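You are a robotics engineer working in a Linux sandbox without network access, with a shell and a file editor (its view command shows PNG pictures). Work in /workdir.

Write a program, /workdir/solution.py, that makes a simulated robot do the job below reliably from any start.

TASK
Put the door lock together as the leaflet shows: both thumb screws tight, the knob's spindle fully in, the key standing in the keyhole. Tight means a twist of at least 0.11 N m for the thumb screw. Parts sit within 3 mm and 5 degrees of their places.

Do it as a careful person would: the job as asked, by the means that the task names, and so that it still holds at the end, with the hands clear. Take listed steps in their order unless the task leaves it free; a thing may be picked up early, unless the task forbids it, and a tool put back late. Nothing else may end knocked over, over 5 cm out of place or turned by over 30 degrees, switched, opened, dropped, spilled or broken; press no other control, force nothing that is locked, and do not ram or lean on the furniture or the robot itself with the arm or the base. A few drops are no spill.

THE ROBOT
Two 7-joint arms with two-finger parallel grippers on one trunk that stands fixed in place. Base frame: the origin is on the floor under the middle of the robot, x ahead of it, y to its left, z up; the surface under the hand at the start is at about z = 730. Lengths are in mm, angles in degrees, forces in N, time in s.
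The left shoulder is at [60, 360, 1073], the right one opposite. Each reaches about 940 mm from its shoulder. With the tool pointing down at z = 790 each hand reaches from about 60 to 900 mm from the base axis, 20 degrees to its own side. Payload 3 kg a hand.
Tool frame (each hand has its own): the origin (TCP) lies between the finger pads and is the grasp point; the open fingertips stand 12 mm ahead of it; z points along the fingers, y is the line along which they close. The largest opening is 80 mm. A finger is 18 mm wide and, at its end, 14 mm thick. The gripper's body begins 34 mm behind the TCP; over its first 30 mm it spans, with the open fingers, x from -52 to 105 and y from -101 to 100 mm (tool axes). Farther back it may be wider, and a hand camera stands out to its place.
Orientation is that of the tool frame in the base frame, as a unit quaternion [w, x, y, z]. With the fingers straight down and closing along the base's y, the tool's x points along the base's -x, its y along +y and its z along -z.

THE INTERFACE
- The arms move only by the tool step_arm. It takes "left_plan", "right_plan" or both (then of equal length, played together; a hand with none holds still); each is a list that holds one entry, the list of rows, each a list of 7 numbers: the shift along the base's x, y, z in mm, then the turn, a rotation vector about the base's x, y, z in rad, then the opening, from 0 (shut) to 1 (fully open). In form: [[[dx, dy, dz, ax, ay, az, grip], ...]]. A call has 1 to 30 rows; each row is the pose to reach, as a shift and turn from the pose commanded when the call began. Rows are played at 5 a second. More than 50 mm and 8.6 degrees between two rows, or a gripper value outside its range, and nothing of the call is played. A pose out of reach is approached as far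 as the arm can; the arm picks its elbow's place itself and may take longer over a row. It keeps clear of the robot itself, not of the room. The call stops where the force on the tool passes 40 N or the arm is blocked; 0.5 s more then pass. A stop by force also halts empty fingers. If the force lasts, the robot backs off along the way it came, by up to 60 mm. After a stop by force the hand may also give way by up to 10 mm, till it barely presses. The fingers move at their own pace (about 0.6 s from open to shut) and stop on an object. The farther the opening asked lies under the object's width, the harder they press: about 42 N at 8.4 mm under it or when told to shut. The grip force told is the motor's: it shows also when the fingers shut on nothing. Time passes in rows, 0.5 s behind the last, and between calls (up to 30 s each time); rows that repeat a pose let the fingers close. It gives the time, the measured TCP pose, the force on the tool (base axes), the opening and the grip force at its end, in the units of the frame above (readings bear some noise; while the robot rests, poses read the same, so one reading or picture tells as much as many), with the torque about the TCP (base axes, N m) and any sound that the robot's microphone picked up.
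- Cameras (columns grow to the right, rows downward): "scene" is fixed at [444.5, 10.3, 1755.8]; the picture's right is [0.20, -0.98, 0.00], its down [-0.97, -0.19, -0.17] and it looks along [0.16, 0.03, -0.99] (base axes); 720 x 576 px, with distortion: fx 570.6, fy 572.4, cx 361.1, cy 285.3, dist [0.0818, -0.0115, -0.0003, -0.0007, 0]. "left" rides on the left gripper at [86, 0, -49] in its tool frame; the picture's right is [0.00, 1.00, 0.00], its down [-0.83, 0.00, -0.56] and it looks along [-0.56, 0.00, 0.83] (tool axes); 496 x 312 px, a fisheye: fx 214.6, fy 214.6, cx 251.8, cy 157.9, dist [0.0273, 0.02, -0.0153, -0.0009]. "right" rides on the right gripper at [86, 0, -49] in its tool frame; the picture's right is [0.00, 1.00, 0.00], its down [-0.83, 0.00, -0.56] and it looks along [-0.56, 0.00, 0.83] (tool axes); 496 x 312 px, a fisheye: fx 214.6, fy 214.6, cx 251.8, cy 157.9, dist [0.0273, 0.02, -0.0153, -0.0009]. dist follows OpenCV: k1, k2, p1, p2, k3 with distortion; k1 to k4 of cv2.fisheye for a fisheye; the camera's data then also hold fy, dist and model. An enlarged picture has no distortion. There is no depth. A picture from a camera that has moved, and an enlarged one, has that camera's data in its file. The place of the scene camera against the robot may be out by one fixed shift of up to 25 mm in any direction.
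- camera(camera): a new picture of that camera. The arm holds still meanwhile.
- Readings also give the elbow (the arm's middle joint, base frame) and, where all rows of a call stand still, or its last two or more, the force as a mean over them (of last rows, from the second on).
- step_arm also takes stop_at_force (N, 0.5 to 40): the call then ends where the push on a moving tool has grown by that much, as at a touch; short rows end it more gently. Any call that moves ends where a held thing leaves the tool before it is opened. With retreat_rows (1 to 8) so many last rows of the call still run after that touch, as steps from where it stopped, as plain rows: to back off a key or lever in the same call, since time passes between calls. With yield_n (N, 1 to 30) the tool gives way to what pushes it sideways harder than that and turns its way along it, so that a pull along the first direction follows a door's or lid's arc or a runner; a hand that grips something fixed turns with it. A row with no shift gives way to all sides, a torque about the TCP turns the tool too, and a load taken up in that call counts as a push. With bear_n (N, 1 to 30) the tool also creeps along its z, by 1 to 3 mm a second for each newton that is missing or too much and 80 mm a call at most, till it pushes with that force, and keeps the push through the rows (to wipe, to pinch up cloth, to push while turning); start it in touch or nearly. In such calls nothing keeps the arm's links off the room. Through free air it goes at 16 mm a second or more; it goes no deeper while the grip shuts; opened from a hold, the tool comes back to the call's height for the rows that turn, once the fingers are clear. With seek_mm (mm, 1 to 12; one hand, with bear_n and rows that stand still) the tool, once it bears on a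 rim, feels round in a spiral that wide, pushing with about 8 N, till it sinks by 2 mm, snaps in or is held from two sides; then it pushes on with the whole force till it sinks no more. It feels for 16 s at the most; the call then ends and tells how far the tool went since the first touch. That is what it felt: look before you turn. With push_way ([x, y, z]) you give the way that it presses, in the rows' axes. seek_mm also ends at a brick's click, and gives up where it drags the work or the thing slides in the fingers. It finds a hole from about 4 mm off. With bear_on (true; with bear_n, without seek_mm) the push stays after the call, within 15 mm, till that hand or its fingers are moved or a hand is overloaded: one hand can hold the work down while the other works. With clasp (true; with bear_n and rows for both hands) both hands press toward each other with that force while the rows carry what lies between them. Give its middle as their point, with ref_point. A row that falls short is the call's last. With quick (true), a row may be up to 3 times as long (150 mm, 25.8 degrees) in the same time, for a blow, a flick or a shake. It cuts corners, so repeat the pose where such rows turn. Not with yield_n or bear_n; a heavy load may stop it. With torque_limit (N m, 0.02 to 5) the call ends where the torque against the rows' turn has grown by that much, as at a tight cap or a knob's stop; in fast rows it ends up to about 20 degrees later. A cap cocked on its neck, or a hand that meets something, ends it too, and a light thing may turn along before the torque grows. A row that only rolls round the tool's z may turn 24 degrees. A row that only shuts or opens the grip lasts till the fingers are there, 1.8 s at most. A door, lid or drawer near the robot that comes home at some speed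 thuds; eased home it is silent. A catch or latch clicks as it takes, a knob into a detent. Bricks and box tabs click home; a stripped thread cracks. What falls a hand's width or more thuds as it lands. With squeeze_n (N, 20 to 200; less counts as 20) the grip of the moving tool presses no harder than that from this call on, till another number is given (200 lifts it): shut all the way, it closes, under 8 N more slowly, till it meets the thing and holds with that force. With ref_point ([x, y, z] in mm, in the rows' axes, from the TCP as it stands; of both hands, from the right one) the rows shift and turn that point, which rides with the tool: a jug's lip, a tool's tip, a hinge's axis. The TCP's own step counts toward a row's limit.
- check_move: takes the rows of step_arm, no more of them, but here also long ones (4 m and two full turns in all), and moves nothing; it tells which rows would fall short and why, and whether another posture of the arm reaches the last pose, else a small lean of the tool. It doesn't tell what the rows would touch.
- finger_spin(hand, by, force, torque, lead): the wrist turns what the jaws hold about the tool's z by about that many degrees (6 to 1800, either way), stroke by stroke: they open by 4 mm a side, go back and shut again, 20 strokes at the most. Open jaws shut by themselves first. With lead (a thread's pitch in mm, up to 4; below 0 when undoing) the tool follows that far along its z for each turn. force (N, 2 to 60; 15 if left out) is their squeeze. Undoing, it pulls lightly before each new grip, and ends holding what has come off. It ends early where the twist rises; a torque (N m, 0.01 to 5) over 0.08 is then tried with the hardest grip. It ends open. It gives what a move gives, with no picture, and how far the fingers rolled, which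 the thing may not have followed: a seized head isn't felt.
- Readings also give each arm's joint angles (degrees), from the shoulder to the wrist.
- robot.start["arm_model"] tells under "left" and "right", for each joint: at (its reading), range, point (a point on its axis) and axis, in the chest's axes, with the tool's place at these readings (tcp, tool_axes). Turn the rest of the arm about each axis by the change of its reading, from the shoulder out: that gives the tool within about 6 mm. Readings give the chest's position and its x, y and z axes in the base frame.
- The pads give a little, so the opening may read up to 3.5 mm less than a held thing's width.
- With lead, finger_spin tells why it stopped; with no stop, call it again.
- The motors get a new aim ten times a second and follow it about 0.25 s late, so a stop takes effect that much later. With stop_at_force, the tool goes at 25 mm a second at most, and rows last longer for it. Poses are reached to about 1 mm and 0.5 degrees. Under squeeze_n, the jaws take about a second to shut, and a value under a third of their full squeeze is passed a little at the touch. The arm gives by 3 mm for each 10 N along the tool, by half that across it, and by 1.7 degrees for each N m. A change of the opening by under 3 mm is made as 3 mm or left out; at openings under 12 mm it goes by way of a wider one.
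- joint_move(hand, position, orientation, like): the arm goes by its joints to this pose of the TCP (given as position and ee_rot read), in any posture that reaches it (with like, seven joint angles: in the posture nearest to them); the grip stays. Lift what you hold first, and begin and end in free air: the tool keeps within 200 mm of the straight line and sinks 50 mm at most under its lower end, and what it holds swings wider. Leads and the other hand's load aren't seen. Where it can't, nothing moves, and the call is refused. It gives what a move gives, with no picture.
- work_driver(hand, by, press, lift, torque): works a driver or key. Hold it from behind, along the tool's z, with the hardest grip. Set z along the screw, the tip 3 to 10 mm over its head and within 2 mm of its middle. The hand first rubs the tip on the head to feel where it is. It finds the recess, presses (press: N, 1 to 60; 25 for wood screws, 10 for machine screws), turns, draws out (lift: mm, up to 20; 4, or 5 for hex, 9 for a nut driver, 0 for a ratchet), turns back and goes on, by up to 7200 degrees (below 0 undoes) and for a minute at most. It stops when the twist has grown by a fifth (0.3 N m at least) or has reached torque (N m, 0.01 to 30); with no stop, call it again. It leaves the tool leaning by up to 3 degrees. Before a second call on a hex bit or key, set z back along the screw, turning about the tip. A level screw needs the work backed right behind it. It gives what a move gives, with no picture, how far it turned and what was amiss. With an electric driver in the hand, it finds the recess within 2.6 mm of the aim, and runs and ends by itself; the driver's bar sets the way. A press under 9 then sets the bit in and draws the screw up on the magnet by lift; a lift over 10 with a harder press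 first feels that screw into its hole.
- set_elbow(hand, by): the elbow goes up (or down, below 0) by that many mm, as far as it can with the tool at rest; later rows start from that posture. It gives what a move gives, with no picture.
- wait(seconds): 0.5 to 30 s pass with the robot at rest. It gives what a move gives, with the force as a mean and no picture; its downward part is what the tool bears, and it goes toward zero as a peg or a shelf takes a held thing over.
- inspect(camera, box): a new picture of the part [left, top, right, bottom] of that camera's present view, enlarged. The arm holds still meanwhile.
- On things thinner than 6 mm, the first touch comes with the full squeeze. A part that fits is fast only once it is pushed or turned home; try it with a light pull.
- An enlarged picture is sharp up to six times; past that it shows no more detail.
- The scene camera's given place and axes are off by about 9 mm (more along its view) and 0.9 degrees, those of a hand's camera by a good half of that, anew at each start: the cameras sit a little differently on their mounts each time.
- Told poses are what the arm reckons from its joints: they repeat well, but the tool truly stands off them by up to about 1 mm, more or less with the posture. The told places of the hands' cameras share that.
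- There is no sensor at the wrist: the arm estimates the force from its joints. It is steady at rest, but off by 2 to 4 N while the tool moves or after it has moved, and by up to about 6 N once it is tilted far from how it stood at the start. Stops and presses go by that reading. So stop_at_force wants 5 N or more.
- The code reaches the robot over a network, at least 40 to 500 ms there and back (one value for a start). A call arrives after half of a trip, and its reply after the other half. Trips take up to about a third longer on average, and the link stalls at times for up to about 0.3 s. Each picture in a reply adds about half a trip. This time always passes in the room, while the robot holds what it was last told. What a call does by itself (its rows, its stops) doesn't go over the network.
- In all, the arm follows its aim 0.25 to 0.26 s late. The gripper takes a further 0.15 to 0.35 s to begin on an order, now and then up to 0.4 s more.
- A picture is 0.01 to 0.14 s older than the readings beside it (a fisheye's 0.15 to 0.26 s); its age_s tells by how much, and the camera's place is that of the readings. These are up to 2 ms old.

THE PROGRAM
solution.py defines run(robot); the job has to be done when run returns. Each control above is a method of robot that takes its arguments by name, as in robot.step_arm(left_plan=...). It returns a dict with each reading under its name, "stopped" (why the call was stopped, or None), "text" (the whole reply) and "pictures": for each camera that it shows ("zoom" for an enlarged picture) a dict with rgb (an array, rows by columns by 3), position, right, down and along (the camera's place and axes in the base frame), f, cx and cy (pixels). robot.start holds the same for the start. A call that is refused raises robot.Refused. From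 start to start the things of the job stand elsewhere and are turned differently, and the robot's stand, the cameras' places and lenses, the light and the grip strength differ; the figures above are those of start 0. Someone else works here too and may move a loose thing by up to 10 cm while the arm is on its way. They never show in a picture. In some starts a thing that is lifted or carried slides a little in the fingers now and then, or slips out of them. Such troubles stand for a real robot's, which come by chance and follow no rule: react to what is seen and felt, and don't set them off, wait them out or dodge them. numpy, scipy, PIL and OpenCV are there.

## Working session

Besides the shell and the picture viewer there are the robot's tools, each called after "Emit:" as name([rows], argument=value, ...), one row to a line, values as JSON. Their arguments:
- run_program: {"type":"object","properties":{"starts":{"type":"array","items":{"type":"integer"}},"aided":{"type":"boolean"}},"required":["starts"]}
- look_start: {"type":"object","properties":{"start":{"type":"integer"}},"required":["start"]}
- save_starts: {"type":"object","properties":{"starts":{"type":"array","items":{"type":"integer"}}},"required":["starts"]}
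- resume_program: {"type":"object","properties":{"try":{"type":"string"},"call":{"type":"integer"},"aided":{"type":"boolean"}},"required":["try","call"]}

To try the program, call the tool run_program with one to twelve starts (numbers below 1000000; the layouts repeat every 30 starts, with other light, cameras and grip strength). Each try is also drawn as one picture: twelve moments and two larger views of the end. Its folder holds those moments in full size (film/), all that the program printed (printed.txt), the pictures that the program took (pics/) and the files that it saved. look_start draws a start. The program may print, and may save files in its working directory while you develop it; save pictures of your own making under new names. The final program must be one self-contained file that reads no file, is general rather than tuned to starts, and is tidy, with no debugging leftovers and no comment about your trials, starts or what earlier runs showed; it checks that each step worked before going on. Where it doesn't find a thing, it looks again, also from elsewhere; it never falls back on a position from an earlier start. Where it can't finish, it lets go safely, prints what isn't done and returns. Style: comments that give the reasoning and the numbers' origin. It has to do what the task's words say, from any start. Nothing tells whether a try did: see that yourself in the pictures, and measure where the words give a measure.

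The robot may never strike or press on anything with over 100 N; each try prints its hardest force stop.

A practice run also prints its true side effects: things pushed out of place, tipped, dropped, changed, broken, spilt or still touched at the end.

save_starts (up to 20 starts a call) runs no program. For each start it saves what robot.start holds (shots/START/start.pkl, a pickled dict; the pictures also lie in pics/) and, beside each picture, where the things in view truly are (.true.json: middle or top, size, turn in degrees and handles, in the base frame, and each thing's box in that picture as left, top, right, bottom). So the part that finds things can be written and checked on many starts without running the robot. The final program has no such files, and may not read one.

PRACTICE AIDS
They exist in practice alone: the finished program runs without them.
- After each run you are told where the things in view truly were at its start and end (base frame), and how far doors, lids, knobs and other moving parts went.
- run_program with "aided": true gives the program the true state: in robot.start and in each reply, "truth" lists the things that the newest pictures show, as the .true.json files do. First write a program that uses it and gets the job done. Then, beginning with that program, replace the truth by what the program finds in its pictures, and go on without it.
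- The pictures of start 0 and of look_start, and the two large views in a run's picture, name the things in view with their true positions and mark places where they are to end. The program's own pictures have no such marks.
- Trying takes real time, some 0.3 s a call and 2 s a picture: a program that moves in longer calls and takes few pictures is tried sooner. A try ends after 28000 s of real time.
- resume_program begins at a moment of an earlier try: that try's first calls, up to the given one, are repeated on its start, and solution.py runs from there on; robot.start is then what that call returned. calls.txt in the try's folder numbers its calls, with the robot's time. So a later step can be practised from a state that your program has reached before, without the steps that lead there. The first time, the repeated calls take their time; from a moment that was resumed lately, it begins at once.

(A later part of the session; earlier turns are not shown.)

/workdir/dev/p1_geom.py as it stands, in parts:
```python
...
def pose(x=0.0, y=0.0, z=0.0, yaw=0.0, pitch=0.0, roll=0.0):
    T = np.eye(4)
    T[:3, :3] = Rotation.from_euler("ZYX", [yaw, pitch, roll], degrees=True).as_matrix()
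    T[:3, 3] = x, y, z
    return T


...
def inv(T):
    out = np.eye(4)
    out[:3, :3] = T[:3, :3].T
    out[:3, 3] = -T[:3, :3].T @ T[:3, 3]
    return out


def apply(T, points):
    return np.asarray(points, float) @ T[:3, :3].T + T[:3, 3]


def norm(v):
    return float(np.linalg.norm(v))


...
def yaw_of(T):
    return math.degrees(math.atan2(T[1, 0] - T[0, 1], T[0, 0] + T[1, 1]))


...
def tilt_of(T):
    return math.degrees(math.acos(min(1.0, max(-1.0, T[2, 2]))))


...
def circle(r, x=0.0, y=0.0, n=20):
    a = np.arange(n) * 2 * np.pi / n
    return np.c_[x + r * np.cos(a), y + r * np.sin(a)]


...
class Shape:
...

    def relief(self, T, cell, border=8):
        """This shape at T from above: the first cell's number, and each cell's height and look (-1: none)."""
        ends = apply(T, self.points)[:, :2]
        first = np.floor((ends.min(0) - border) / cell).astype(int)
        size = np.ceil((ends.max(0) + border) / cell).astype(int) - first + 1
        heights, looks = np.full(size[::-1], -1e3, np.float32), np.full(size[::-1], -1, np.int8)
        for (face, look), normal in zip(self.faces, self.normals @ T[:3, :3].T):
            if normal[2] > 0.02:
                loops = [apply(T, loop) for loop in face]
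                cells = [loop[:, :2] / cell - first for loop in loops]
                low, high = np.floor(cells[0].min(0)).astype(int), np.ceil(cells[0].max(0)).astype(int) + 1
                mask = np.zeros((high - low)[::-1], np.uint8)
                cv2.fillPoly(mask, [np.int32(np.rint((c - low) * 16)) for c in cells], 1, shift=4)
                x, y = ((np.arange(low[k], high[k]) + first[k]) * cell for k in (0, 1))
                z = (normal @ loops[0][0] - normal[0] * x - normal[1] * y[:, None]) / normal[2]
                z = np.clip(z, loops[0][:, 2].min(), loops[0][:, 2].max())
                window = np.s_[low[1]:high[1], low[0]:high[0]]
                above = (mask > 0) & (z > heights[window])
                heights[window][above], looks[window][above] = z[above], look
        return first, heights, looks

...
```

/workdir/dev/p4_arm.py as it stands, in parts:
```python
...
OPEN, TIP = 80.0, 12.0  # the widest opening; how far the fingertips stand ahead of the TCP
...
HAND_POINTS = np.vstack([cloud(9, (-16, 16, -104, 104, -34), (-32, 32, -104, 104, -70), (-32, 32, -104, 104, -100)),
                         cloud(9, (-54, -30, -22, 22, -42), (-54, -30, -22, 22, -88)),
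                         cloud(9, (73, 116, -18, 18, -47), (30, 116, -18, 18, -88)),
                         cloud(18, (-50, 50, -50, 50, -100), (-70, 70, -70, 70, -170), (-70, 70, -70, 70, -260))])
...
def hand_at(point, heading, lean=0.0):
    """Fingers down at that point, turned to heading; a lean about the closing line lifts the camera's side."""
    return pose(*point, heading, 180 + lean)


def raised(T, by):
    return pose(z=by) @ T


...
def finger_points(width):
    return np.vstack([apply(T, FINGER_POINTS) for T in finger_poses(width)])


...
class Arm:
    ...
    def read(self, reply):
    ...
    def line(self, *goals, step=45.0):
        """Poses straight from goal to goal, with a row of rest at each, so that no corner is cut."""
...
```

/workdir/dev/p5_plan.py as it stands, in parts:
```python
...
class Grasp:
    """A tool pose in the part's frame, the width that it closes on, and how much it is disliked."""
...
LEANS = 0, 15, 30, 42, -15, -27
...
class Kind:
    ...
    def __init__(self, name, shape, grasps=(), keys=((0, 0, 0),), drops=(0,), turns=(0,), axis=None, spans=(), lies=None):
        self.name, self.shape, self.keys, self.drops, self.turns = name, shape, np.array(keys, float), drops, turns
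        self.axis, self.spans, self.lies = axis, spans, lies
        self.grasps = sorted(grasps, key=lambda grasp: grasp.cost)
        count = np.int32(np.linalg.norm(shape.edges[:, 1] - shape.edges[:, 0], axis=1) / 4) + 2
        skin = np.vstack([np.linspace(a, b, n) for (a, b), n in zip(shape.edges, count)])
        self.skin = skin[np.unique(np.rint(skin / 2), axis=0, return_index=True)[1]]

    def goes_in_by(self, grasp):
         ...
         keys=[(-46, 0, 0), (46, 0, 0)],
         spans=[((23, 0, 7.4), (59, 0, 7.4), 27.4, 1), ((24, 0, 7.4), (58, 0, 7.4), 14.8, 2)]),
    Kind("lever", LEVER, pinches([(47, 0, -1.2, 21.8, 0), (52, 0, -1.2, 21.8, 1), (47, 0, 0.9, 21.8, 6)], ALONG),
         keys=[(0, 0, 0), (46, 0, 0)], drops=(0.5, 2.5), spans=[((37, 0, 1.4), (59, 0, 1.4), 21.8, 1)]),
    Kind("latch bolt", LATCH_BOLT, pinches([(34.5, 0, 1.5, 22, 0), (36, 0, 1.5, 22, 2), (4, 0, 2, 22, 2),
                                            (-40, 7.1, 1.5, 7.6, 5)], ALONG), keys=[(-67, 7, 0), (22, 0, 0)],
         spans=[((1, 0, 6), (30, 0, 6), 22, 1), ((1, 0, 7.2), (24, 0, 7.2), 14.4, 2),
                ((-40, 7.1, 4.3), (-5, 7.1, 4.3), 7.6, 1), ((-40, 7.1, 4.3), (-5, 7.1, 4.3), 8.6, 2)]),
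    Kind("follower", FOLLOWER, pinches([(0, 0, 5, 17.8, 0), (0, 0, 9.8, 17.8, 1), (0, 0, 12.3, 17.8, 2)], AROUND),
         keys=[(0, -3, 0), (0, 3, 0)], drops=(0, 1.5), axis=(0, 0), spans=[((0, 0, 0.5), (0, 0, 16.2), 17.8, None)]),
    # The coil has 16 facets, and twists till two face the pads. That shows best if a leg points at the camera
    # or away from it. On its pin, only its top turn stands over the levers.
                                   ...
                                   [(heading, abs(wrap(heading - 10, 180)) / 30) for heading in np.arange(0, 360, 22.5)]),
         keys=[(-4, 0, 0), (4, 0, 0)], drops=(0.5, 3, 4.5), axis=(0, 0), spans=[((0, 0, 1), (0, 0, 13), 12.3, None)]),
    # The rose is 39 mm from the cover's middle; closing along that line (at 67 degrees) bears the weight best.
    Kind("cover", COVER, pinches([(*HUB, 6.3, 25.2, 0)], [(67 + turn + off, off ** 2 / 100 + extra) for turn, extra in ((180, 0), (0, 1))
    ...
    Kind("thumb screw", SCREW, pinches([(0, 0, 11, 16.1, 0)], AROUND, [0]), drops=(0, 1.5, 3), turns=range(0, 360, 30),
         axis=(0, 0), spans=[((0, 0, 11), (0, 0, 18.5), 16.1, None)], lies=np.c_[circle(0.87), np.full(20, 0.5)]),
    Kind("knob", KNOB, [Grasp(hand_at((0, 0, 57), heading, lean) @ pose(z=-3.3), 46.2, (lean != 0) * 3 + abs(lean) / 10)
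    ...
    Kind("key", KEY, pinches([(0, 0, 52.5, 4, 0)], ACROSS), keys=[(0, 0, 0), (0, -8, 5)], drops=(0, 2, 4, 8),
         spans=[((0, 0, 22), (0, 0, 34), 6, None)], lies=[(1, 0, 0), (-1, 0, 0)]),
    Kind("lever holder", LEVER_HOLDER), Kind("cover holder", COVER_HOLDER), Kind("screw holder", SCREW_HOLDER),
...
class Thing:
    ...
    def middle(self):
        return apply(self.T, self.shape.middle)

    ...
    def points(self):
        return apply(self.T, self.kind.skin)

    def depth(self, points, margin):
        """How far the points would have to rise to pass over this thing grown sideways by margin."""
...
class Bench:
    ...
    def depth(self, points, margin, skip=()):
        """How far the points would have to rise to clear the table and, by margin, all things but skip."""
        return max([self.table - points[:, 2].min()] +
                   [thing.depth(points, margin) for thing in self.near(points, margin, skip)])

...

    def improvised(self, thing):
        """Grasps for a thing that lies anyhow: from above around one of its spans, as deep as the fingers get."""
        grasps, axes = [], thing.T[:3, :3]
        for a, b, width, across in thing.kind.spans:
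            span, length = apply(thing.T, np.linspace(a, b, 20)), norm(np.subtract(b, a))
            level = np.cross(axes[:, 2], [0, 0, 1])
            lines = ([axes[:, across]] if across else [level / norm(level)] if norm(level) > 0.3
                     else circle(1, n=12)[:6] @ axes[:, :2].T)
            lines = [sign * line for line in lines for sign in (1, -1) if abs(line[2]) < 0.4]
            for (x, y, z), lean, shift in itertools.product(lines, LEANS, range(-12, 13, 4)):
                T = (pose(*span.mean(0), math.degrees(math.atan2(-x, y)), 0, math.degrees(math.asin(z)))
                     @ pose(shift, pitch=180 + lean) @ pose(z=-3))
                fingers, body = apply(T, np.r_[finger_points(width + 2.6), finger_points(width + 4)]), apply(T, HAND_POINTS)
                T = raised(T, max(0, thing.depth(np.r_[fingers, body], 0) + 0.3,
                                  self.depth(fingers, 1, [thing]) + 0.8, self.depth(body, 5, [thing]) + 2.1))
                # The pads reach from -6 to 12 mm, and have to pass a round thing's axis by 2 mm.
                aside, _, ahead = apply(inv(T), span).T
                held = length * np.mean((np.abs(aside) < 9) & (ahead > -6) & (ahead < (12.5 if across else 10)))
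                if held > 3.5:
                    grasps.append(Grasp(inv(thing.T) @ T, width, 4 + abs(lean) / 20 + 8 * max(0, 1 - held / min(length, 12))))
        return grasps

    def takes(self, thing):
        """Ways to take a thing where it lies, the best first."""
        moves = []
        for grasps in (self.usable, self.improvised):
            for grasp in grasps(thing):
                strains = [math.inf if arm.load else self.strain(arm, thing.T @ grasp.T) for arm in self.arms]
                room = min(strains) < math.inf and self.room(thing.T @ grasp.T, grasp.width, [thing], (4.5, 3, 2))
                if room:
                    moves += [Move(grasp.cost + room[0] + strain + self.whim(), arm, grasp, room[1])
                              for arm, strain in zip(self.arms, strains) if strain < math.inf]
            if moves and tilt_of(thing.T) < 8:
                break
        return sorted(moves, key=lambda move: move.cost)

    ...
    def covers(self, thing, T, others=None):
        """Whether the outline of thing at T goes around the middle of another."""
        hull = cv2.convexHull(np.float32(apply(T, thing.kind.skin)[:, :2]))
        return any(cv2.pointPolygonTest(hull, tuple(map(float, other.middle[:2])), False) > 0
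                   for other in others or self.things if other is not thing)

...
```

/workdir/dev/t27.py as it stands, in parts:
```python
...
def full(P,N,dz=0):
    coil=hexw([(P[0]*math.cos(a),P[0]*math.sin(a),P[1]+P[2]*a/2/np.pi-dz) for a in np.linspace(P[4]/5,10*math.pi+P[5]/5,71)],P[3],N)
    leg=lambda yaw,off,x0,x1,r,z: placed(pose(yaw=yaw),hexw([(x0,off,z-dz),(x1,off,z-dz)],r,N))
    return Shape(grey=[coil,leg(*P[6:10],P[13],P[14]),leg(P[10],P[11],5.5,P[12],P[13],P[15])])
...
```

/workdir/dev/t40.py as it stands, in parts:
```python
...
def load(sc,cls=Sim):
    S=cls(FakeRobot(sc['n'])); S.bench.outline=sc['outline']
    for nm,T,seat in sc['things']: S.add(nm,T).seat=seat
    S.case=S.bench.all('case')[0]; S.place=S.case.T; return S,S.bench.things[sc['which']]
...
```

```bash
cd /workdir && rm -rf dev_bak10/cal dev_bak10/*.pkl; cat > dev/t41.py <<'EOF'
# coverage: which fallen parts have a grasp
exec(open('/workdir/dev/t40.py').read())
import collections
h=int(sys.argv[1]); SC=pickle.load(open(f'/workdir/dev/cal/scenes{h}.pkl','rb')); bad=collections.Counter(); tot=collections.Counter(); B=[]; t0=time.time()
for i,sc in enumerate(SC):
    S,t=load(sc)
    if len(sys.argv)>2 and t.name.split()[0] not in sys.argv[2:]: continue
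    tot[t.name]+=1
    if not S.bench.takes(t):
        bad[t.name]+=1; B.append(i)
        near=[o.name for o in S.bench.things if o is not t and o.seat is None and cdist(o.points[::2,:2],t.points[::2,:2]).min()<20 or (o is not t and S.bench.covers(o,o.T,[t]) and o.seat is None)]
        print(h,i,sc['n'],t.name,t.middle.round(),'tilt',round(tilt_of(t.T)),near,flush=True)
print({k:f'{bad[k]}/{tot[k]}' for k in tot},round(time.time()-t0))
pickle.dump(B,open(f'/workdir/dev/cal/bad{h}.pkl','wb'))
EOF
export OMP_NUM_THREADS=1; (timeout 560 python3 dev/t41.py 0 > out/s0.txt 2>&1 &  timeout 560 python3 dev/t41.py 1 > out/s1.txt 2>&1; wait); cat out/s0.txt; tail -n1 out/s1.txt
```

```text
0 1 0 dead bolt [651. 120. 755.] tilt 38 ['case']
0 2 0 lever [777. 338. 738.] tilt 12 ['lever holder', 'lever', 'lever']
0 5 0 lever [865. 330. 740.] tilt 0 ['lever holder', 'lever']
0 16 0 thumb screw [679.  -3. 736.] tilt 61 ['case']
0 23 0 key [611.  25. 751.] tilt 111 ['case']
0 27 2 lever [795. 260. 740.] tilt 0 ['lever holder', 'lever']
0 36 2 spring [785. -55. 734.] tilt 157 []
0 42 2 thumb screw [678. -71. 740.] tilt 180 ['case', 'screw holder']
0 55 4 lever [652. -52. 741.] tilt 14 ['case']
0 59 4 follower [693.  57. 740.] tilt 90 ['case']
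0 64 4 thumb screw [ 651. -129.  736.] tilt 61 ['case']
0 75 6 lever [819. 294. 740.] tilt 180 ['lever holder', 'lever']
0 77 6 lever [841. 245. 747.] tilt 47 ['lever holder', 'lever']
0 80 6 latch bolt [664.  93. 754.] tilt 13 ['case', 'spring']
0 81 6 latch bolt [666. 154. 737.] tilt 0 ['case']
0 85 6 spring [672. 189. 734.] tilt 157 []
0 88 6 thumb screw [662. -51. 738.] tilt 90 ['screw holder']
0 89 6 thumb screw [671. -47. 738.] tilt 90 ['screw holder']
0 108 8 spring [ 814. -124.  740.] tilt 90 ['cover holder']
0 126 10 lever [708.  42. 739.] tilt 10 ['case']
0 132 10 spring [873. -99. 733.] tilt 98 []
0 136 10 thumb screw [629. -92. 736.] tilt 61 ['case']
0 147 12 lever [764. 257. 746.] tilt 47 ['lever holder', 'lever', 'lever']
0 154 12 follower [683.  -3. 742.] tilt 90 ['case']
0 156 12 spring [599.   8. 746.] tilt 91 ['case']
0 162 12 thumb screw [ 637. -214.  738.] tilt 90 ['screw holder']
0 165 12 knob [616. -71. 749.] tilt 80 ['case']
0 171 14 lever [667.  27. 744.] tilt 21 ['case']
0 172 14 lever [816. 178. 740.] tilt 0 ['lever holder', 'lever']
0 173 14 lever [817. 198. 748.] tilt 26 ['lever holder', 'lever']
0 181 14 spring [587. -72. 734.] tilt 157 []
0 185 14 thumb screw [ 650. -208.  738.] tilt 90 ['screw holder']
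0 195 16 lever [688. 163. 732.] tilt 176 ['case']
0 197 16 lever [732. 256. 737.] tilt 17 ['lever holder', 'lever']
0 203 16 follower [572.  45. 740.] tilt 90 ['case']
0 204 16 spring [660.  49. 738.] tilt 164 ['case']
0 205 16 spring [601. 132. 733.] tilt 98 ['case']
0 211 16 thumb screw [631. -38. 738.] tilt 90 ['case', 'screw holder']
0 214 16 key [634. -81. 738.] tilt 82 ['screw holder']
0 220 18 lever [782. 248. 740.] tilt 0 ['lever holder']
0 222 18 lever [808. 189. 749.] tilt 164 ['lever holder']
0 228 18 spring [ 554. -336.  734.] tilt 158 []
0 232 18 thumb screw [ 655. -121.  741.] tilt 123 ['screw holder']
0 239 18 key [647. -52. 734.] tilt 89 ['case']
0 246 20 lever [787. 247. 740.] tilt 0 ['lever holder']
0 247 20 lever [665. 119. 738.] tilt 24 ['case']
0 257 20 thumb screw [ 618. -118.  738.] tilt 90 ['screw holder']
0 266 22 lever [643. -39. 746.] tilt 24 ['case']
0 267 22 lever [743. 192. 745.] tilt 33 ['lever holder', 'lever']
0 268 22 lever [750. 133. 746.] tilt 136 ['lever holder', 'lever']
0 269 22 lever [722. 102. 732.] tilt 1 ['lever holder', 'lever', 'latch bolt']
0 284 22 knob [ 559. -309.  746.] tilt 71 ['screw holder']
0 289 24 lever [781. 358. 744.] tilt 26 ['lever holder', 'lever']
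0 292 24 lever [736. 221. 731.] tilt 0 ['lever holder', 'latch bolt']
0 293 24 lever [712. 104. 731.] tilt 180 ['case']
0 300 24 spring [ 757. -140.  755.] tilt 157 ['cover', 'cover holder']
0 311 26 dead bolt [655.  46. 757.] tilt 43 ['case']
0 314 26 lever [715. 133. 746.] tilt 153 ['case']
0 315 26 lever [795. 257. 749.] tilt 16 ['lever holder']
0 316 26 lever [761. 167. 744.] tilt 152 ['lever holder', 'lever']
0 319 26 latch bolt [714. 120. 755.] tilt 22 ['case', 'lever holder']
0 327 26 thumb screw [663. -51. 738.] tilt 90 ['case']
0 339 28 lever [637. 118. 743.] tilt 9 ['case']
0 342 28 lever [780. 294. 739.] tilt 16 ['lever holder']
0 345 28 follower [880. 102. 737.] tilt 90 []
{'dead bolt': '2/30', 'lever': '29/90', 'latch bolt': '3/30', 'follower': '4/30', 'spring': '10/30', 'cover': '0/30', 'thumb screw': '12/60', 'knob': '2/29', 'key': '3/30'} 134
{'dead bolt': '3/30', 'lever': '27/90', 'latch bolt': '1/30', 'follower': '10/30', 'spring': '13/30', 'cover': '0/30', 'thumb screw': '10/60', 'knob': '1/30', 'key': '6/30'} 130
```

```bash
cd /workdir && for d in runs/02[3-9]_* runs/03[0-5]_*; do if [ -f $d/log.txt ]; then grep -v '  fit' $d/log.txt | awk -v d=$d '/== /{last=$0} /held thing|left the|slip/{print d, substr(last,1,90), "->", substr($0,1,110)} /found again/{ if ($0 !~ /case|cover/) print "      ", $0}' ; fi; done | cut -c1-250 | head -90
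```

```text
runs/023_start31 [272s c212] == lever left True cost 1.5 grasp [47.   0.  10.8] [ 0. -0.  0.  0.] 30.8 2.5 -> [289s c222]   ! step_arm {} stopped in row 5 (left hand): the held thing left the tool; the commanded pose is 
runs/023_start31 [272s c212] == lever left True cost 1.5 grasp [47.   0.  10.8] [ 0. -0.  0.  0.] 30.8 2.5 -> [289s c222] TROUBLE the left hand did not get where it was sent (stopped in row 5 (left hand): the held thing 
       [680s c443] found again spring [852.89  16.67 728.93] tilt 0 moved 72
       [609s c265] found again follower [722.93 -68.07 730.09] tilt 0 moved 95
runs/024_start41 [653s c291] == spring right True cost 8.4 grasp [-0.   0.  21.5] [ -0.  -0.  -0. -60.] 16. -> [677s c301]   ! step_arm {} stopped in row 14 (right hand): the held thing left the tool; the commanded pose i
runs/024_start41 [653s c291] == spring right True cost 8.4 grasp [-0.   0.  21.5] [ -0.  -0.  -0. -60.] 16. -> [677s c301] TROUBLE the right hand did not get where it was sent (stopped in row 14 (right hand): the held thi
       [810s c345] found again spring [580.81 -67.82 737.94] tilt 124 moved 121
runs/025_start67  -> [771s c437]   ! step_arm {} stopped in row 4 (right hand): the held thing left the tool; the commanded pose is
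       [383s c274] found again latch bolt [684.34  97.   736.96] tilt 0 moved 59
       [516s c444] found again latch bolt [654.41 115.07 736.93] tilt 1 moved 1
runs/027_start101 [446s c227] == follower left False cost 7.1 grasp [-0.92  0.92 18.92] [-11. -11.  -0. 135. -> [474s c237]   ! step_arm {} stopped in row 18 (left hand): the held thing left the tool; the commanded pose is
runs/027_start101 [446s c227] == follower left False cost 7.1 grasp [-0.92  0.92 18.92] [-11. -11.  -0. 135. -> [474s c237] TROUBLE the left hand did not get where it was sent (stopped in row 18 (left hand): the held thing
       [542s c266] found again follower [746.1   25.83 735.79] tilt 91 moved 64
       [606s c291] found again follower [615.33 292.76 738.63] tilt 1 moved 20
       [494s c274] found again lever [790.33 396.52 751.97] tilt 1 moved 2
       [550s c292] found again lever [790.14 396.61 751.4 ] tilt 0 moved 1
       [608s c310] found again lever [790.22 396.17 751.15] tilt 0 moved 0
       [664s c328] found again lever [790.2  396.32 751.71] tilt 0 moved 1
       [721s c346] found again lever [790.03 396.48 752.04] tilt 1 moved 1
       [779s c364] found again lever [790.36 396.54 751.77] tilt 1 moved 1
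       [830s c378] found again lever [790.13 396.43 751.34] tilt 0 moved 1
       [886s c396] found again lever [790.02 396.46 751.19] tilt 1 moved 1
       [942s c414] found again lever [790.16 396.56 752.  ] tilt 1 moved 1
runs/027_start106  -> [189s c98]   ! step_arm {} stopped in row 27 (left hand): the held thing left the tool; the commanded pose is 
runs/027_start106  -> [189s c98] TROUBLE the left hand did not get where it was sent (stopped in row 27 (left hand): the held thing 
runs/027_start109 [138s c74] == aside cover left [680.   320.   729.41] cost 8.5 -> [163s c91]   ! step_arm {} stopped in row 17 (left hand): the held thing left the tool; the commanded pose is 
runs/027_start109 [138s c74] == aside cover left [680.   320.   729.41] cost 8.5 -> [163s c91] TROUBLE the left hand did not get where it was sent (stopped in row 17 (left hand): the held thing 
runs/027_start109 [1096s c706] == key right True cost 0.0 grasp [-0. -0. 65.] [ 0. -0.  0. 90.] 13.0 0 -> [1114s c716]   ! step_arm {} stopped in row 6 (right hand): the held thing left the tool; the commanded pose i
runs/027_start109 [1096s c706] == key right True cost 0.0 grasp [-0. -0. 65.] [ 0. -0.  0. 90.] 13.0 0 -> [1114s c716] TROUBLE the right hand did not get where it was sent (stopped in row 6 (right hand): the held thi
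       [1246s c767] found again key [ 683.19 -149.41  772.42] tilt 0 moved 37
runs/029_start2 [92s c65] == knob right cost 0.0 at [ 574. -149.  767.] tilt 0 grasp [-0.  -0.  60.3] [ 0. -> [116s c84]   ! step_arm {} stopped in row 13 (right hand): the held thing left the tool; the commanded pose is
runs/029_start2 [92s c65] == knob right cost 0.0 at [ 574. -149.  767.] tilt 0 grasp [-0.  -0.  60.3] [ 0. -> [116s c84] TROUBLE the right hand did not get where it was sent (stopped in row 13 (right hand): the held thin
       [477s c479] found again follower [639.05 161.3  738.72] tilt 1
       [404s c288] found again latch bolt [547.1  -16.12 736.97] tilt 1
       [530s c375] found again follower [624.82 242.1  738.46] tilt 0
       [1298s c739] found again knob [633.8  -36.59 773.41] tilt 1
       [1339s c752] found again knob [633.53 -36.49 773.52] tilt 1
       [1380s c765] found again knob [633.43 -36.49 773.26] tilt 1
runs/030_start135 [529s c380] == cover right cost 0.0 at [ 787. -196.  752.] tilt 1 grasp [-36.05  15.05  18 -> [558s c402]   ! step_arm {} stopped in row 4 (right hand): the held thing left the tool; the commanded pose is
runs/030_start135 [529s c380] == cover right cost 0.0 at [ 787. -196.  752.] tilt 1 grasp [-36.05  15.05  18 -> [558s c402] TROUBLE the right hand did not get where it was sent (stopped in row 4 (right hand): the held thin
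       [1030s c617] found again knob [714.79  39.98 773.39] tilt 1
       [435s c413] found again latch bolt [659.3  120.84 740.74] tilt 1
       [471s c428] found again latch bolt [659.33 120.9  740.88] tilt 1
       [507s c443] found again latch bolt [659.54 121.   740.93] tilt 1
       [666s c471] found again follower [ 636.09 -108.67  738.77] tilt 0
       [764s c510] found again follower [ 560.22 -145.96  738.58] tilt 1
       [961s c650] found again follower [546.23 -17.02 738.58] tilt 0
       [1158s c764] found again follower [547.26 -17.64 738.67] tilt 1
       [1296s c859] found again follower [546.5  -17.84 738.34] tilt 0
       [1414s c918] found again follower [546.7  -46.57 738.41] tilt 1
       [1540s c999] found again follower [ 605.86 -107.49  738.7 ] tilt 0
       [1660s c1080] found again follower [547.32 -47.54 737.87] tilt 0
       [1766s c1147] found again follower [546.27 -16.82 738.52] tilt 0
       [1886s c1241] found again follower [545.79  11.49 738.67] tilt 1
       [2151s c1385] found again follower [545.89 -48.36 738.7 ] tilt 0
runs/033_start131 [322s c207] == latch bolt left cost 5.8 at [656. 345. 737.] tilt 0 grasp [36.  -0.  13.5]  -> [341s c217]   ! step_arm {} stopped in row 9 (left hand): the held thing left the tool; the commanded pose is 
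runs/033_start131 [322s c207] == latch bolt left cost 5.8 at [656. 345. 737.] tilt 0 grasp [36.  -0.  13.5]  -> [341s c217] TROUBLE the left hand did not get where it was sent (stopped in row 9 (left hand): the held thing 
       [395s c244] found again latch bolt [658.82 334.39 737.5 ] tilt 1
       [464s c246] found again lever [635.31 399.33 731.46] tilt 0
       [578s c285] found again lever [635.86 399.96 732.25] tilt 2
       [826s c411] found again lever [635.55 400.14 732.85] tilt 1
       [1804s c814] found again key [626.75  64.04 770.83] tilt 2
       [1976s c873] found again key [609.75 245.63 735.36] tilt 90
       [2138s c928] found again key [610.07 245.85 735.66] tilt 89
       [2424s c1027] found again key [607.15 247.89 735.32] tilt 89
       [2588s c1082] found again key [613.37 243.14 735.01] tilt 89
       [2876s c1183] found again key [674.46  78.95 738.88] tilt 80
runs/033_start140 [487s c286] == follower left cost 2.0 at [620. 374. 738.] tilt 0 grasp [ 0.  -0.  24.3] [  -> [516s c297]   ! step_arm {} stopped in row 10 (left hand): the held thing left the tool; the commanded pose is
runs/033_start140 [487s c286] == follower left cost 2.0 at [620. 374. 738.] tilt 0 grasp [ 0.  -0.  24.3] [  -> [516s c297] TROUBLE the left hand did not get where it was sent (stopped in row 10 (left hand): the held thing
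       [605s c331] found again follower [630.69 233.82 738.36] tilt 1
runs/033_start140 [723s c408] == cover right cost 9.6 at [ 810. -117.  749.] tilt 10 grasp [-37.03  12.75  2 -> [752s c422]   ! step_arm {} stopped in row 6 (right hand): the held thing left the tool; the commanded pose is
runs/033_start140 [723s c408] == cover right cost 9.6 at [ 810. -117.  749.] tilt 10 grasp [-37.03  12.75  2 -> [752s c422] TROUBLE the right hand did not get where it was sent (stopped in row 6 (right hand): the held thin
       [576s c319] found again follower [882.35 198.58 738.35] tilt 1
       [1059s c549] found again spring [547.7   72.04 735.96] tilt 2
runs/035_start143 [174s c108] == dead bolt left cost 2.5 at [786. 471. 737.] tilt 0 grasp [60.  0. 14.] [ 0. -> [192s c118]   ! step_arm {} stopped in row 6 (left hand): the held thing left the tool; the commanded pose is 
runs/035_start143 [174s c108] == dead bolt left cost 2.5 at [786. 471. 737.] tilt 0 grasp [60.  0. 14.] [ 0. -> [192s c118] TROUBLE the left hand did not get where it was sent (stopped in row 6 (left hand): the held thing 
       [239s c145] found again dead bolt [785.87 470.08 737.11] tilt 1
runs/035_start143 [297s c223] == lever left cost 1.5 at [787. 307. 751.] tilt 0 grasp [47.   0.  10.8] [ 0.  -> [311s c233]   ! step_arm {} stopped in row 4 (left hand): the held thing left the tool; the commanded pose is 
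runs/035_start143 [297s c223] == lever left cost 1.5 at [787. 307. 751.] tilt 0 grasp [47.   0.  10.8] [ 0.  -> [311s c233] TROUBLE the left hand did not get where it was sent (stopped in row 4 (left hand): the held thing 
       [355s c260] found again lever [786.49 307.4  750.75] tilt 0
runs/035_start143 [1011s c637] == key right cost 0.0 at [ 637. -252.  774.] tilt 0 grasp [-0. -0. 65.] [ 0.  -> [1032s c650]   ! step_arm {} stopped in row 4 (right hand): the held thing left the tool; the commanded pose i
runs/035_start143 [1011s c637] == key right cost 0.0 at [ 637. -252.  774.] tilt 0 grasp [-0. -0. 65.] [ 0.  -> [1032s c650] TROUBLE the right hand did not get where it was sent (stopped in row 4 (right hand): the held thi
       [1086s c679] found again key [ 637.5  -251.69  773.19] tilt 0
       [304s c264] found again lever [638.73 279.91 731.23] tilt 1
       [354s c284] found again lever [638.4  279.8  730.85] tilt 1
runs/035_start148 [231s c117] == dead bolt left cost 2.1 at [568. 234. 738.] tilt 0 grasp [58.5  0.  14. ] [ -> [266s c133]   ! step_arm {} stopped in row 15 (left hand): the held thing left the tool; the commanded pose is
runs/035_start148 [231s c117] == dead bolt left cost 2.1 at [568. 234. 738.] tilt 0 grasp [58.5  0.  14. ] [ -> [266s c133] TROUBLE the left hand did not get where it was sent (stopped in row 15 (left hand): the held thing
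       [316s c160] found again dead bolt [593.1  431.92 737.46] tilt 2
runs/035_start148 [408s c264] == lever left cost 1.5 at [784. 388. 751.] tilt 0 grasp [47.   0.  10.8] [ 0.  -> [423s c272]   ! step_arm {} stopped in row 6 (left hand): the held thing left the tool; the commanded pose is 
runs/035_start148 [408s c264] == lever left cost 1.5 at [784. 388. 751.] tilt 0 grasp [47.   0.  10.8] [ 0.  -> [423s c272] TROUBLE the left hand did not get where it was sent (stopped in row 6 (left hand): the held thing 
```

```bash
cd /workdir && python3 - <<'EOF'
import re
p='dev/p5_plan.py'; s=open(p).read()
s=s.replace('''         spans=[((23, 0, 7.4), (59, 0, 7.4), 27.4, 1), ((24, 0, 7.4), (58, 0, 7.4), 14.8, 2)]),''',
'''         spans=[((23, 0, 7.4), (59, 0, 7.4), 27.4, 1), ((24, 0, 7.4), (58, 0, 7.4), 14.8, 2),
                ((41.1, -13, 9), (41.1, 13, 9), 37.8, 0), ((-30, 0, 1.4), (20, 0, 1.4), 20, 1)]),''')
s=s.replace('''drops=(0.5, 2.5), spans=[((37, 0, 1.4), (59, 0, 1.4), 21.8, 1)]),''',
'''drops=(0.5, 2.5),
         spans=[((37, 0, 1.4), (59, 0, 1.4), 21.8, 1), ((26.55, -4.9, 1.4), (26.55, 5.9, 1.4), 66.9, 0),
                ((-2, 0.5, 1.4), (12, 0.5, 1.4), 14.5, 1), ((0, 3, 1.4), (58, 3, 1.4), 2.85, 2)]),''')
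s=s.replace('''((-40, 7.1, 4.3), (-5, 7.1, 4.3), 7.6, 1), ((-40, 7.1, 4.3), (-5, 7.1, 4.3), 8.6, 2)]),''',
'''((-70, 7.1, 4.3), (-5, 7.1, 4.3), 7.6, 1), ((-70, 7.1, 4.3), (-5, 7.1, 4.3), 8.6, 2)]),''')
s=s.replace('''drops=(0, 1.5), axis=(0, 0), spans=[((0, 0, 0.5), (0, 0, 16.2), 17.8, None)]),''',
'''drops=(0, 1.5), axis=(0, 0),
         spans=[((0, 0, 0.5), (0, 0, 16.2), 17.8, None), ((-4, 0, 8.35), (4, 0, 8.35), 16.7, 2)]),''')
s=s.replace('''drops=(0.5, 3, 4.5), axis=(0, 0), spans=[((0, 0, 1), (0, 0, 13), 12.3, None)]),''',
'''drops=(0.5, 3, 4.5), axis=(0, 0),
         spans=[((0, 0, 1), (0, 0, 13), 12.3, None), ((-4, 0, 7.05), (4, 0, 7.05), 14.1, 2)]),''')
s=s.replace('''axis=(0, 0), spans=[((0, 0, 11), (0, 0, 18.5), 16.1, None)], lies=np.c_[circle(0.87), np.full(20, 0.5)]),''',
'''axis=(0, 0), spans=[((0, 0, 11), (0, 0, 18.5), 16.1, None), ((-2, 0, 10), (2, 0, 10), 20, 2)],
         lies=np.c_[circle(0.87), np.full(20, 0.5)]),''')
s=s.replace('''spans=[((0, 0, 22), (0, 0, 34), 6, None)], lies''','''spans=[((0, 0, 22), (0, 0, 34), 6, None), ((0, 0, 59.8), (0, 0, 63.8), 26.5, 1), ((0, -8, 61.8), (0, 8, 61.8), 4, 0)],
         lies''')
old=s[s.index("    def improvised"):s.index("    def takes")]
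new='''    def improvised(self, thing):
        """Grasps for a thing that lies anyhow: from above around one of its spans, as deep as the fingers get."""
        grasps, axes = [], thing.T[:3, :3]
        level = np.cross(axes[:, 2], [1e-6, 0, 1])
        around = circle(1, n=16) @ [level, np.cross(axes[:, 2], level)] / norm(level)
        for rank, (a, b, width, across) in enumerate(thing.kind.spans):
            span, length = apply(thing.T, np.linspace(a, b, 20)), norm(np.subtract(b, a))
            # With the closing line over 27 degrees off level, the palm's end would be under the fingertips.
            lines = [line for line in (around if across is None else (axes[:, across], -axes[:, across])) if abs(line[2]) < 0.46]
            fingers = np.r_[finger_points(width + 2.6), finger_points(width + 4)]
            for (x, y, z), lean, shift in itertools.product(lines, LEANS, np.linspace(-1, 1, 7) * (length / 2 + 5)):
                T = (pose(*span.mean(0), math.degrees(math.atan2(-x, y)), 0, math.degrees(math.asin(z)))
                     @ pose(shift, pitch=180 + lean) @ pose(z=-3))
                tips, body = apply(T, fingers), apply(T, HAND_POINTS)
                T = raised(T, max(0, thing.depth(np.r_[tips, body], 0) + 0.3,
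                                  self.depth(tips, 1, [thing]) + 0.8, self.depth(body, 5, [thing]) + 2.1))
                # The pads reach from -6 to 12 mm, and have to pass a round thing's axis by 2 mm.
                aside, off, ahead = apply(inv(T), span).T
                held = length * np.mean((np.abs(aside) < 9) & (np.abs(off) < 2) & (ahead > -6) & (ahead < (10 if across is None else 12.5)))
                if held > 3.5:
                    cost = 4 + 2 * rank + abs(lean) / 20 + 8 * max(0, 1 - held / min(length, 12))
                    grasps.append(Grasp(inv(thing.T) @ T, width, cost))
        return grasps

'''
s=s.replace(old,new); open(p,'w').write(s)
EOF
export OMP_NUM_THREADS=1; (timeout 570 python3 dev/t41.py 0 > out/s0.txt 2>&1 &  timeout 570 python3 dev/t41.py 1 > out/s1.txt 2>&1; wait); cat out/s0.txt out/s1.txt
```

```text
0 1 0 dead bolt [651. 120. 755.] tilt 38 ['case']
0 2 0 lever [777. 338. 738.] tilt 12 ['lever holder', 'lever', 'lever']
0 5 0 lever [865. 330. 740.] tilt 0 ['lever holder', 'lever']
0 16 0 thumb screw [679.  -3. 736.] tilt 61 ['case']
0 23 0 key [611.  25. 751.] tilt 111 ['case']
0 36 2 spring [785. -55. 734.] tilt 157 []
0 55 4 lever [652. -52. 741.] tilt 14 ['case']
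0 64 4 thumb screw [ 651. -129.  736.] tilt 61 ['case']
0 77 6 lever [841. 245. 747.] tilt 47 ['lever holder', 'lever']
0 80 6 latch bolt [664.  93. 754.] tilt 13 ['case', 'spring']
0 81 6 latch bolt [666. 154. 737.] tilt 0 ['case']
0 85 6 spring [672. 189. 734.] tilt 157 []
0 88 6 thumb screw [662. -51. 738.] tilt 90 ['screw holder']
0 126 10 lever [708.  42. 739.] tilt 10 ['case']
0 132 10 spring [873. -99. 733.] tilt 98 []
0 136 10 thumb screw [629. -92. 736.] tilt 61 ['case']
0 147 12 lever [764. 257. 746.] tilt 47 ['lever holder', 'lever', 'lever']
0 156 12 spring [599.   8. 746.] tilt 91 ['case']
0 162 12 thumb screw [ 637. -214.  738.] tilt 90 ['screw holder']
0 165 12 knob [616. -71. 749.] tilt 80 ['case']
0 171 14 lever [667.  27. 744.] tilt 21 ['case']
0 181 14 spring [587. -72. 734.] tilt 157 []
0 204 16 spring [660.  49. 738.] tilt 164 ['case']
0 205 16 spring [601. 132. 733.] tilt 98 ['case']
0 211 16 thumb screw [631. -38. 738.] tilt 90 ['case', 'screw holder']
0 214 16 key [634. -81. 738.] tilt 82 ['screw holder']
0 222 18 lever [808. 189. 749.] tilt 164 ['lever holder']
0 228 18 spring [ 554. -336.  734.] tilt 158 []
0 232 18 thumb screw [ 655. -121.  741.] tilt 123 ['screw holder']
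0 239 18 key [647. -52. 734.] tilt 89 ['case']
0 247 20 lever [665. 119. 738.] tilt 24 ['case']
0 257 20 thumb screw [ 618. -118.  738.] tilt 90 ['screw holder']
0 266 22 lever [643. -39. 746.] tilt 24 ['case']
0 267 22 lever [743. 192. 745.] tilt 33 ['lever holder', 'lever']
0 284 22 knob [ 559. -309.  746.] tilt 71 ['screw holder']
0 300 24 spring [ 757. -140.  755.] tilt 157 ['cover', 'cover holder']
0 311 26 dead bolt [655.  46. 757.] tilt 43 ['case']
0 314 26 lever [715. 133. 746.] tilt 153 ['case']
0 316 26 lever [761. 167. 744.] tilt 152 ['lever holder', 'lever']
0 319 26 latch bolt [714. 120. 755.] tilt 22 ['case', 'lever holder']
0 342 28 lever [780. 294. 739.] tilt 16 ['lever holder']
0 345 28 follower [880. 102. 737.] tilt 90 []
{'dead bolt': '2/30', 'lever': '14/90', 'latch bolt': '3/30', 'follower': '1/30', 'spring': '9/30', 'cover': '0/30', 'thumb screw': '8/60', 'knob': '2/29', 'key': '3/30'} 224
1 10 1 follower [683.  51. 742.] tilt 90 ['case']
1 11 1 follower [695.  79. 745.] tilt 108 ['case']
1 16 1 thumb screw [ 729. -188.  738.] tilt 90 ['screw holder']
1 79 7 lever [762. 216. 738.] tilt 164 ['lever holder']
1 84 7 spring [772.  18. 735.] tilt 161 []
1 95 7 key [672. -56. 758.] tilt 90 ['case']
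1 98 9 lever [729. 423. 748.] tilt 16 ['lever holder', 'lever']
1 99 9 lever [681.  41. 743.] tilt 43 ['case']
1 103 9 lever [684.  61. 748.] tilt 168 ['case']
1 107 9 follower [629. -43. 747.] tilt 82 ['case']
1 109 9 spring [595. -82. 739.] tilt 50 ['case']
1 113 9 thumb screw [695. -70. 741.] tilt 124 ['case', 'screw holder']
1 114 9 thumb screw [690. -71. 738.] tilt 90 ['case', 'screw holder']
1 132 11 spring [ 592. -194.  739.] tilt 90 ['screw holder']
1 145 13 dead bolt [614.  91. 752.] tilt 11 ['case']
1 147 13 lever [853. 431. 746.] tilt 25 ['lever holder']
1 156 13 spring [681.  70. 748.] tilt 90 ['case']
1 157 13 spring [735.  31. 734.] tilt 159 ['case']
1 185 15 thumb screw [625. -52. 740.] tilt 180 ['screw holder']
1 191 15 key [695.  28. 758.] tilt 89 ['case']
1 195 17 lever [788. 202. 749.] tilt 17 ['lever holder', 'lever']
1 204 17 spring [544. 191. 734.] tilt 160 []
1 211 17 thumb screw [ 613. -176.  736.] tilt 61 ['screw holder']
1 214 17 key [ 616. -188.  758.] tilt 131 ['screw holder']
1 229 19 spring [740.  63. 734.] tilt 157 ['case']
1 232 19 thumb screw [677. -23. 736.] tilt 60 ['screw holder']
1 239 19 key [652. -57. 736.] tilt 85 ['screw holder']
1 252 21 spring [ 580. -263.  734.] tilt 158 []
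1 262 21 key [696. -34. 758.] tilt 89 ['case']
1 275 23 follower [615.  61. 740.] tilt 90 ['case']
1 276 23 spring [667.  64. 741.] tilt 53 ['case']
1 277 23 spring [632.  37. 744.] tilt 99 ['case']
1 283 23 thumb screw [589.  41. 736.] tilt 61 ['case']
1 289 25 dead bolt [628.  79. 758.] tilt 43 ['case']
1 296 25 latch bolt [709. 133. 750.] tilt 16 ['case']
1 298 25 follower [598. 106. 744.] tilt 76 ['case']
1 300 25 spring [683. 115. 748.] tilt 96 ['case']
1 301 25 spring [662. 115. 745.] tilt 90 ['case']
1 311 25 key [600.  31. 734.] tilt 88 ['case']
1 329 27 thumb screw [663. -96. 738.] tilt 90 ['screw holder']
1 331 27 thumb screw [ 702. -194.  773.] tilt 60 ['screw holder', 'key']
1 332 27 knob [ 718. -329.  758.] tilt 108 ['screw holder']
1 340 29 lever [778. 254. 746.] tilt 39 ['lever holder']
1 343 29 lever [789. 176. 738.] tilt 164 ['lever holder']
1 346 29 follower [628.  26. 745.] tilt 80 ['case']
1 347 29 follower [637.  63. 739.] tilt 90 ['case']
{'dead bolt': '2/30', 'lever': '8/90', 'latch bolt': '1/30', 'follower': '7/30', 'spring': '12/30', 'cover': '0/30', 'thumb screw': '9/60', 'knob': '1/30', 'key': '6/30'} 223
```

```bash
cd /workdir && python3 - <<'EOF'
p='dev/p5_plan.py'; s=open(p).read()
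s=s.replace('''        count = np.int32(np.linalg.norm(shape.edges[:, 1] - shape.edges[:, 0], axis=1) / 4) + 2
        skin = np.vstack([np.linspace(a, b, n) for (a, b), n in zip(shape.edges, count)])
        self.skin = skin[np.unique(np.rint(skin / 2), axis=0, return_index=True)[1]]
''','''        self.skin = shape.skin(4)
''')
s=s.replace('''    def takes(self, thing):''','''    def snatches(self, thing):
        """The last resort: any level pinch whose pads meet the thing opposite each other, well within the cone of friction."""
        grasps, points = [], apply(thing.T, thing.shape.skin(1))
        for heading, lean in itertools.product(range(0, 360, 15), (0, 25, -25)):
            frame = hand_at(thing.middle, yaw_of(thing.T) + heading, lean)
            local = apply(inv(frame), points)
            for aside, deep in itertools.product(np.arange(local[:, 0].min() - 5, local[:, 0].max() + 6, 4), (3, 5, 8, 12)):
                slab = local[np.abs(local[:, 0] - aside) < 9]
                tips = slab[:, 2].min() + deep
                slab = slab[slab[:, 2] < tips]
                low, high = slab[:, 1].min(), slab[:, 1].max()
                # Where the pads touch, leaving out their outermost millimetre, from which a thing would slip.
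                slab = slab[(np.abs(slab[:, 0] - aside) < 8) & (slab[:, 2] < tips - 1)]
                one, other = (slab[np.abs(slab[:, 1] - side) < 0.3][:, ::2] for side in (low, high))
                if 2 < high - low < 70 and len(one) and len(other):
                    skew = cdist(one, other).min() / (high - low)
                    T = frame @ pose(aside, (low + high) / 2, tips - TIP)
                    if skew < 0.4 and thing.depth(apply(T, np.r_[finger_points(high - low + 2.6), HAND_POINTS]), 0) < 0:
                        grasps.append(Grasp(inv(thing.T) @ T, high - low, 12 + 10 * skew + abs(aside) / 5 - deep / 3))
        return grasps

    def takes(self, thing):''')
s=s.replace('''        for grasps in (self.usable, self.improvised):
            for grasp in grasps(thing):''','''        for grasps in (self.usable, self.improvised, self.snatches):
            for grasp in grasps(thing):''')
s=s.replace('''            if moves and tilt_of(thing.T) < 8:''','''            if moves and (tilt_of(thing.T) < 8 or grasps != self.usable):''')
open(p,'w').write(s)
p='dev/p1_geom.py'; s=open(p).read()
s=s.replace('''    def relief(self, T, cell''','''    def skin(self, spacing):
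        """Points along all edges."""
        count = np.int32(np.linalg.norm(self.edges[:, 1] - self.edges[:, 0], axis=1) / spacing) + 2
        points = np.vstack([np.linspace(a, b, n) for (a, b), n in zip(self.edges, count)])
        return points[np.unique(np.rint(2 * points / spacing), axis=0, return_index=True)[1]]

    def relief(self, T, cell''')
open(p,'w').write(s)
EOF
cp dev/cal/bad0.pkl dev/cal/hard0.pkl; cp dev/cal/bad1.pkl dev/cal/hard1.pkl
sed -i 's/^    S,t=load(sc)$/    if os.environ.get("HARD") and i not in pickle.load(open(f"\/workdir\/dev\/cal\/hard{h}.pkl","rb")): continue\n    S,t=load(sc)/' dev/t41.py
export OMP_NUM_THREADS=1 HARD=1; (timeout 570 python3 dev/t41.py 0 > out/s0.txt 2>&1 &  timeout 570 python3 dev/t41.py 1 > out/s1.txt 2>&1; wait); cat out/s0.txt out/s1.txt
```

```text
0 5 0 lever [865. 330. 740.] tilt 0 ['lever holder', 'lever']
0 156 12 spring [599.   8. 746.] tilt 91 ['case']
0 204 16 spring [660.  49. 738.] tilt 164 ['case']
0 214 16 key [634. -81. 738.] tilt 82 ['screw holder']
0 247 20 lever [665. 119. 738.] tilt 24 ['case']
{'dead bolt': '0/2', 'lever': '2/14', 'thumb screw': '0/8', 'key': '1/3', 'spring': '2/9', 'latch bolt': '0/3', 'knob': '0/2', 'follower': '0/1'} 61
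1 113 9 thumb screw [695. -70. 741.] tilt 124 ['case', 'screw holder']
1 114 9 thumb screw [690. -71. 738.] tilt 90 ['case', 'screw holder']
1 276 23 spring [667.  64. 741.] tilt 53 ['case']
1 340 29 lever [778. 254. 746.] tilt 39 ['lever holder']
{'follower': '0/7', 'thumb screw': '2/9', 'lever': '1/8', 'spring': '1/12', 'key': '0/6', 'dead bolt': '0/2', 'latch bolt': '0/1', 'knob': '0/1'} 81
```

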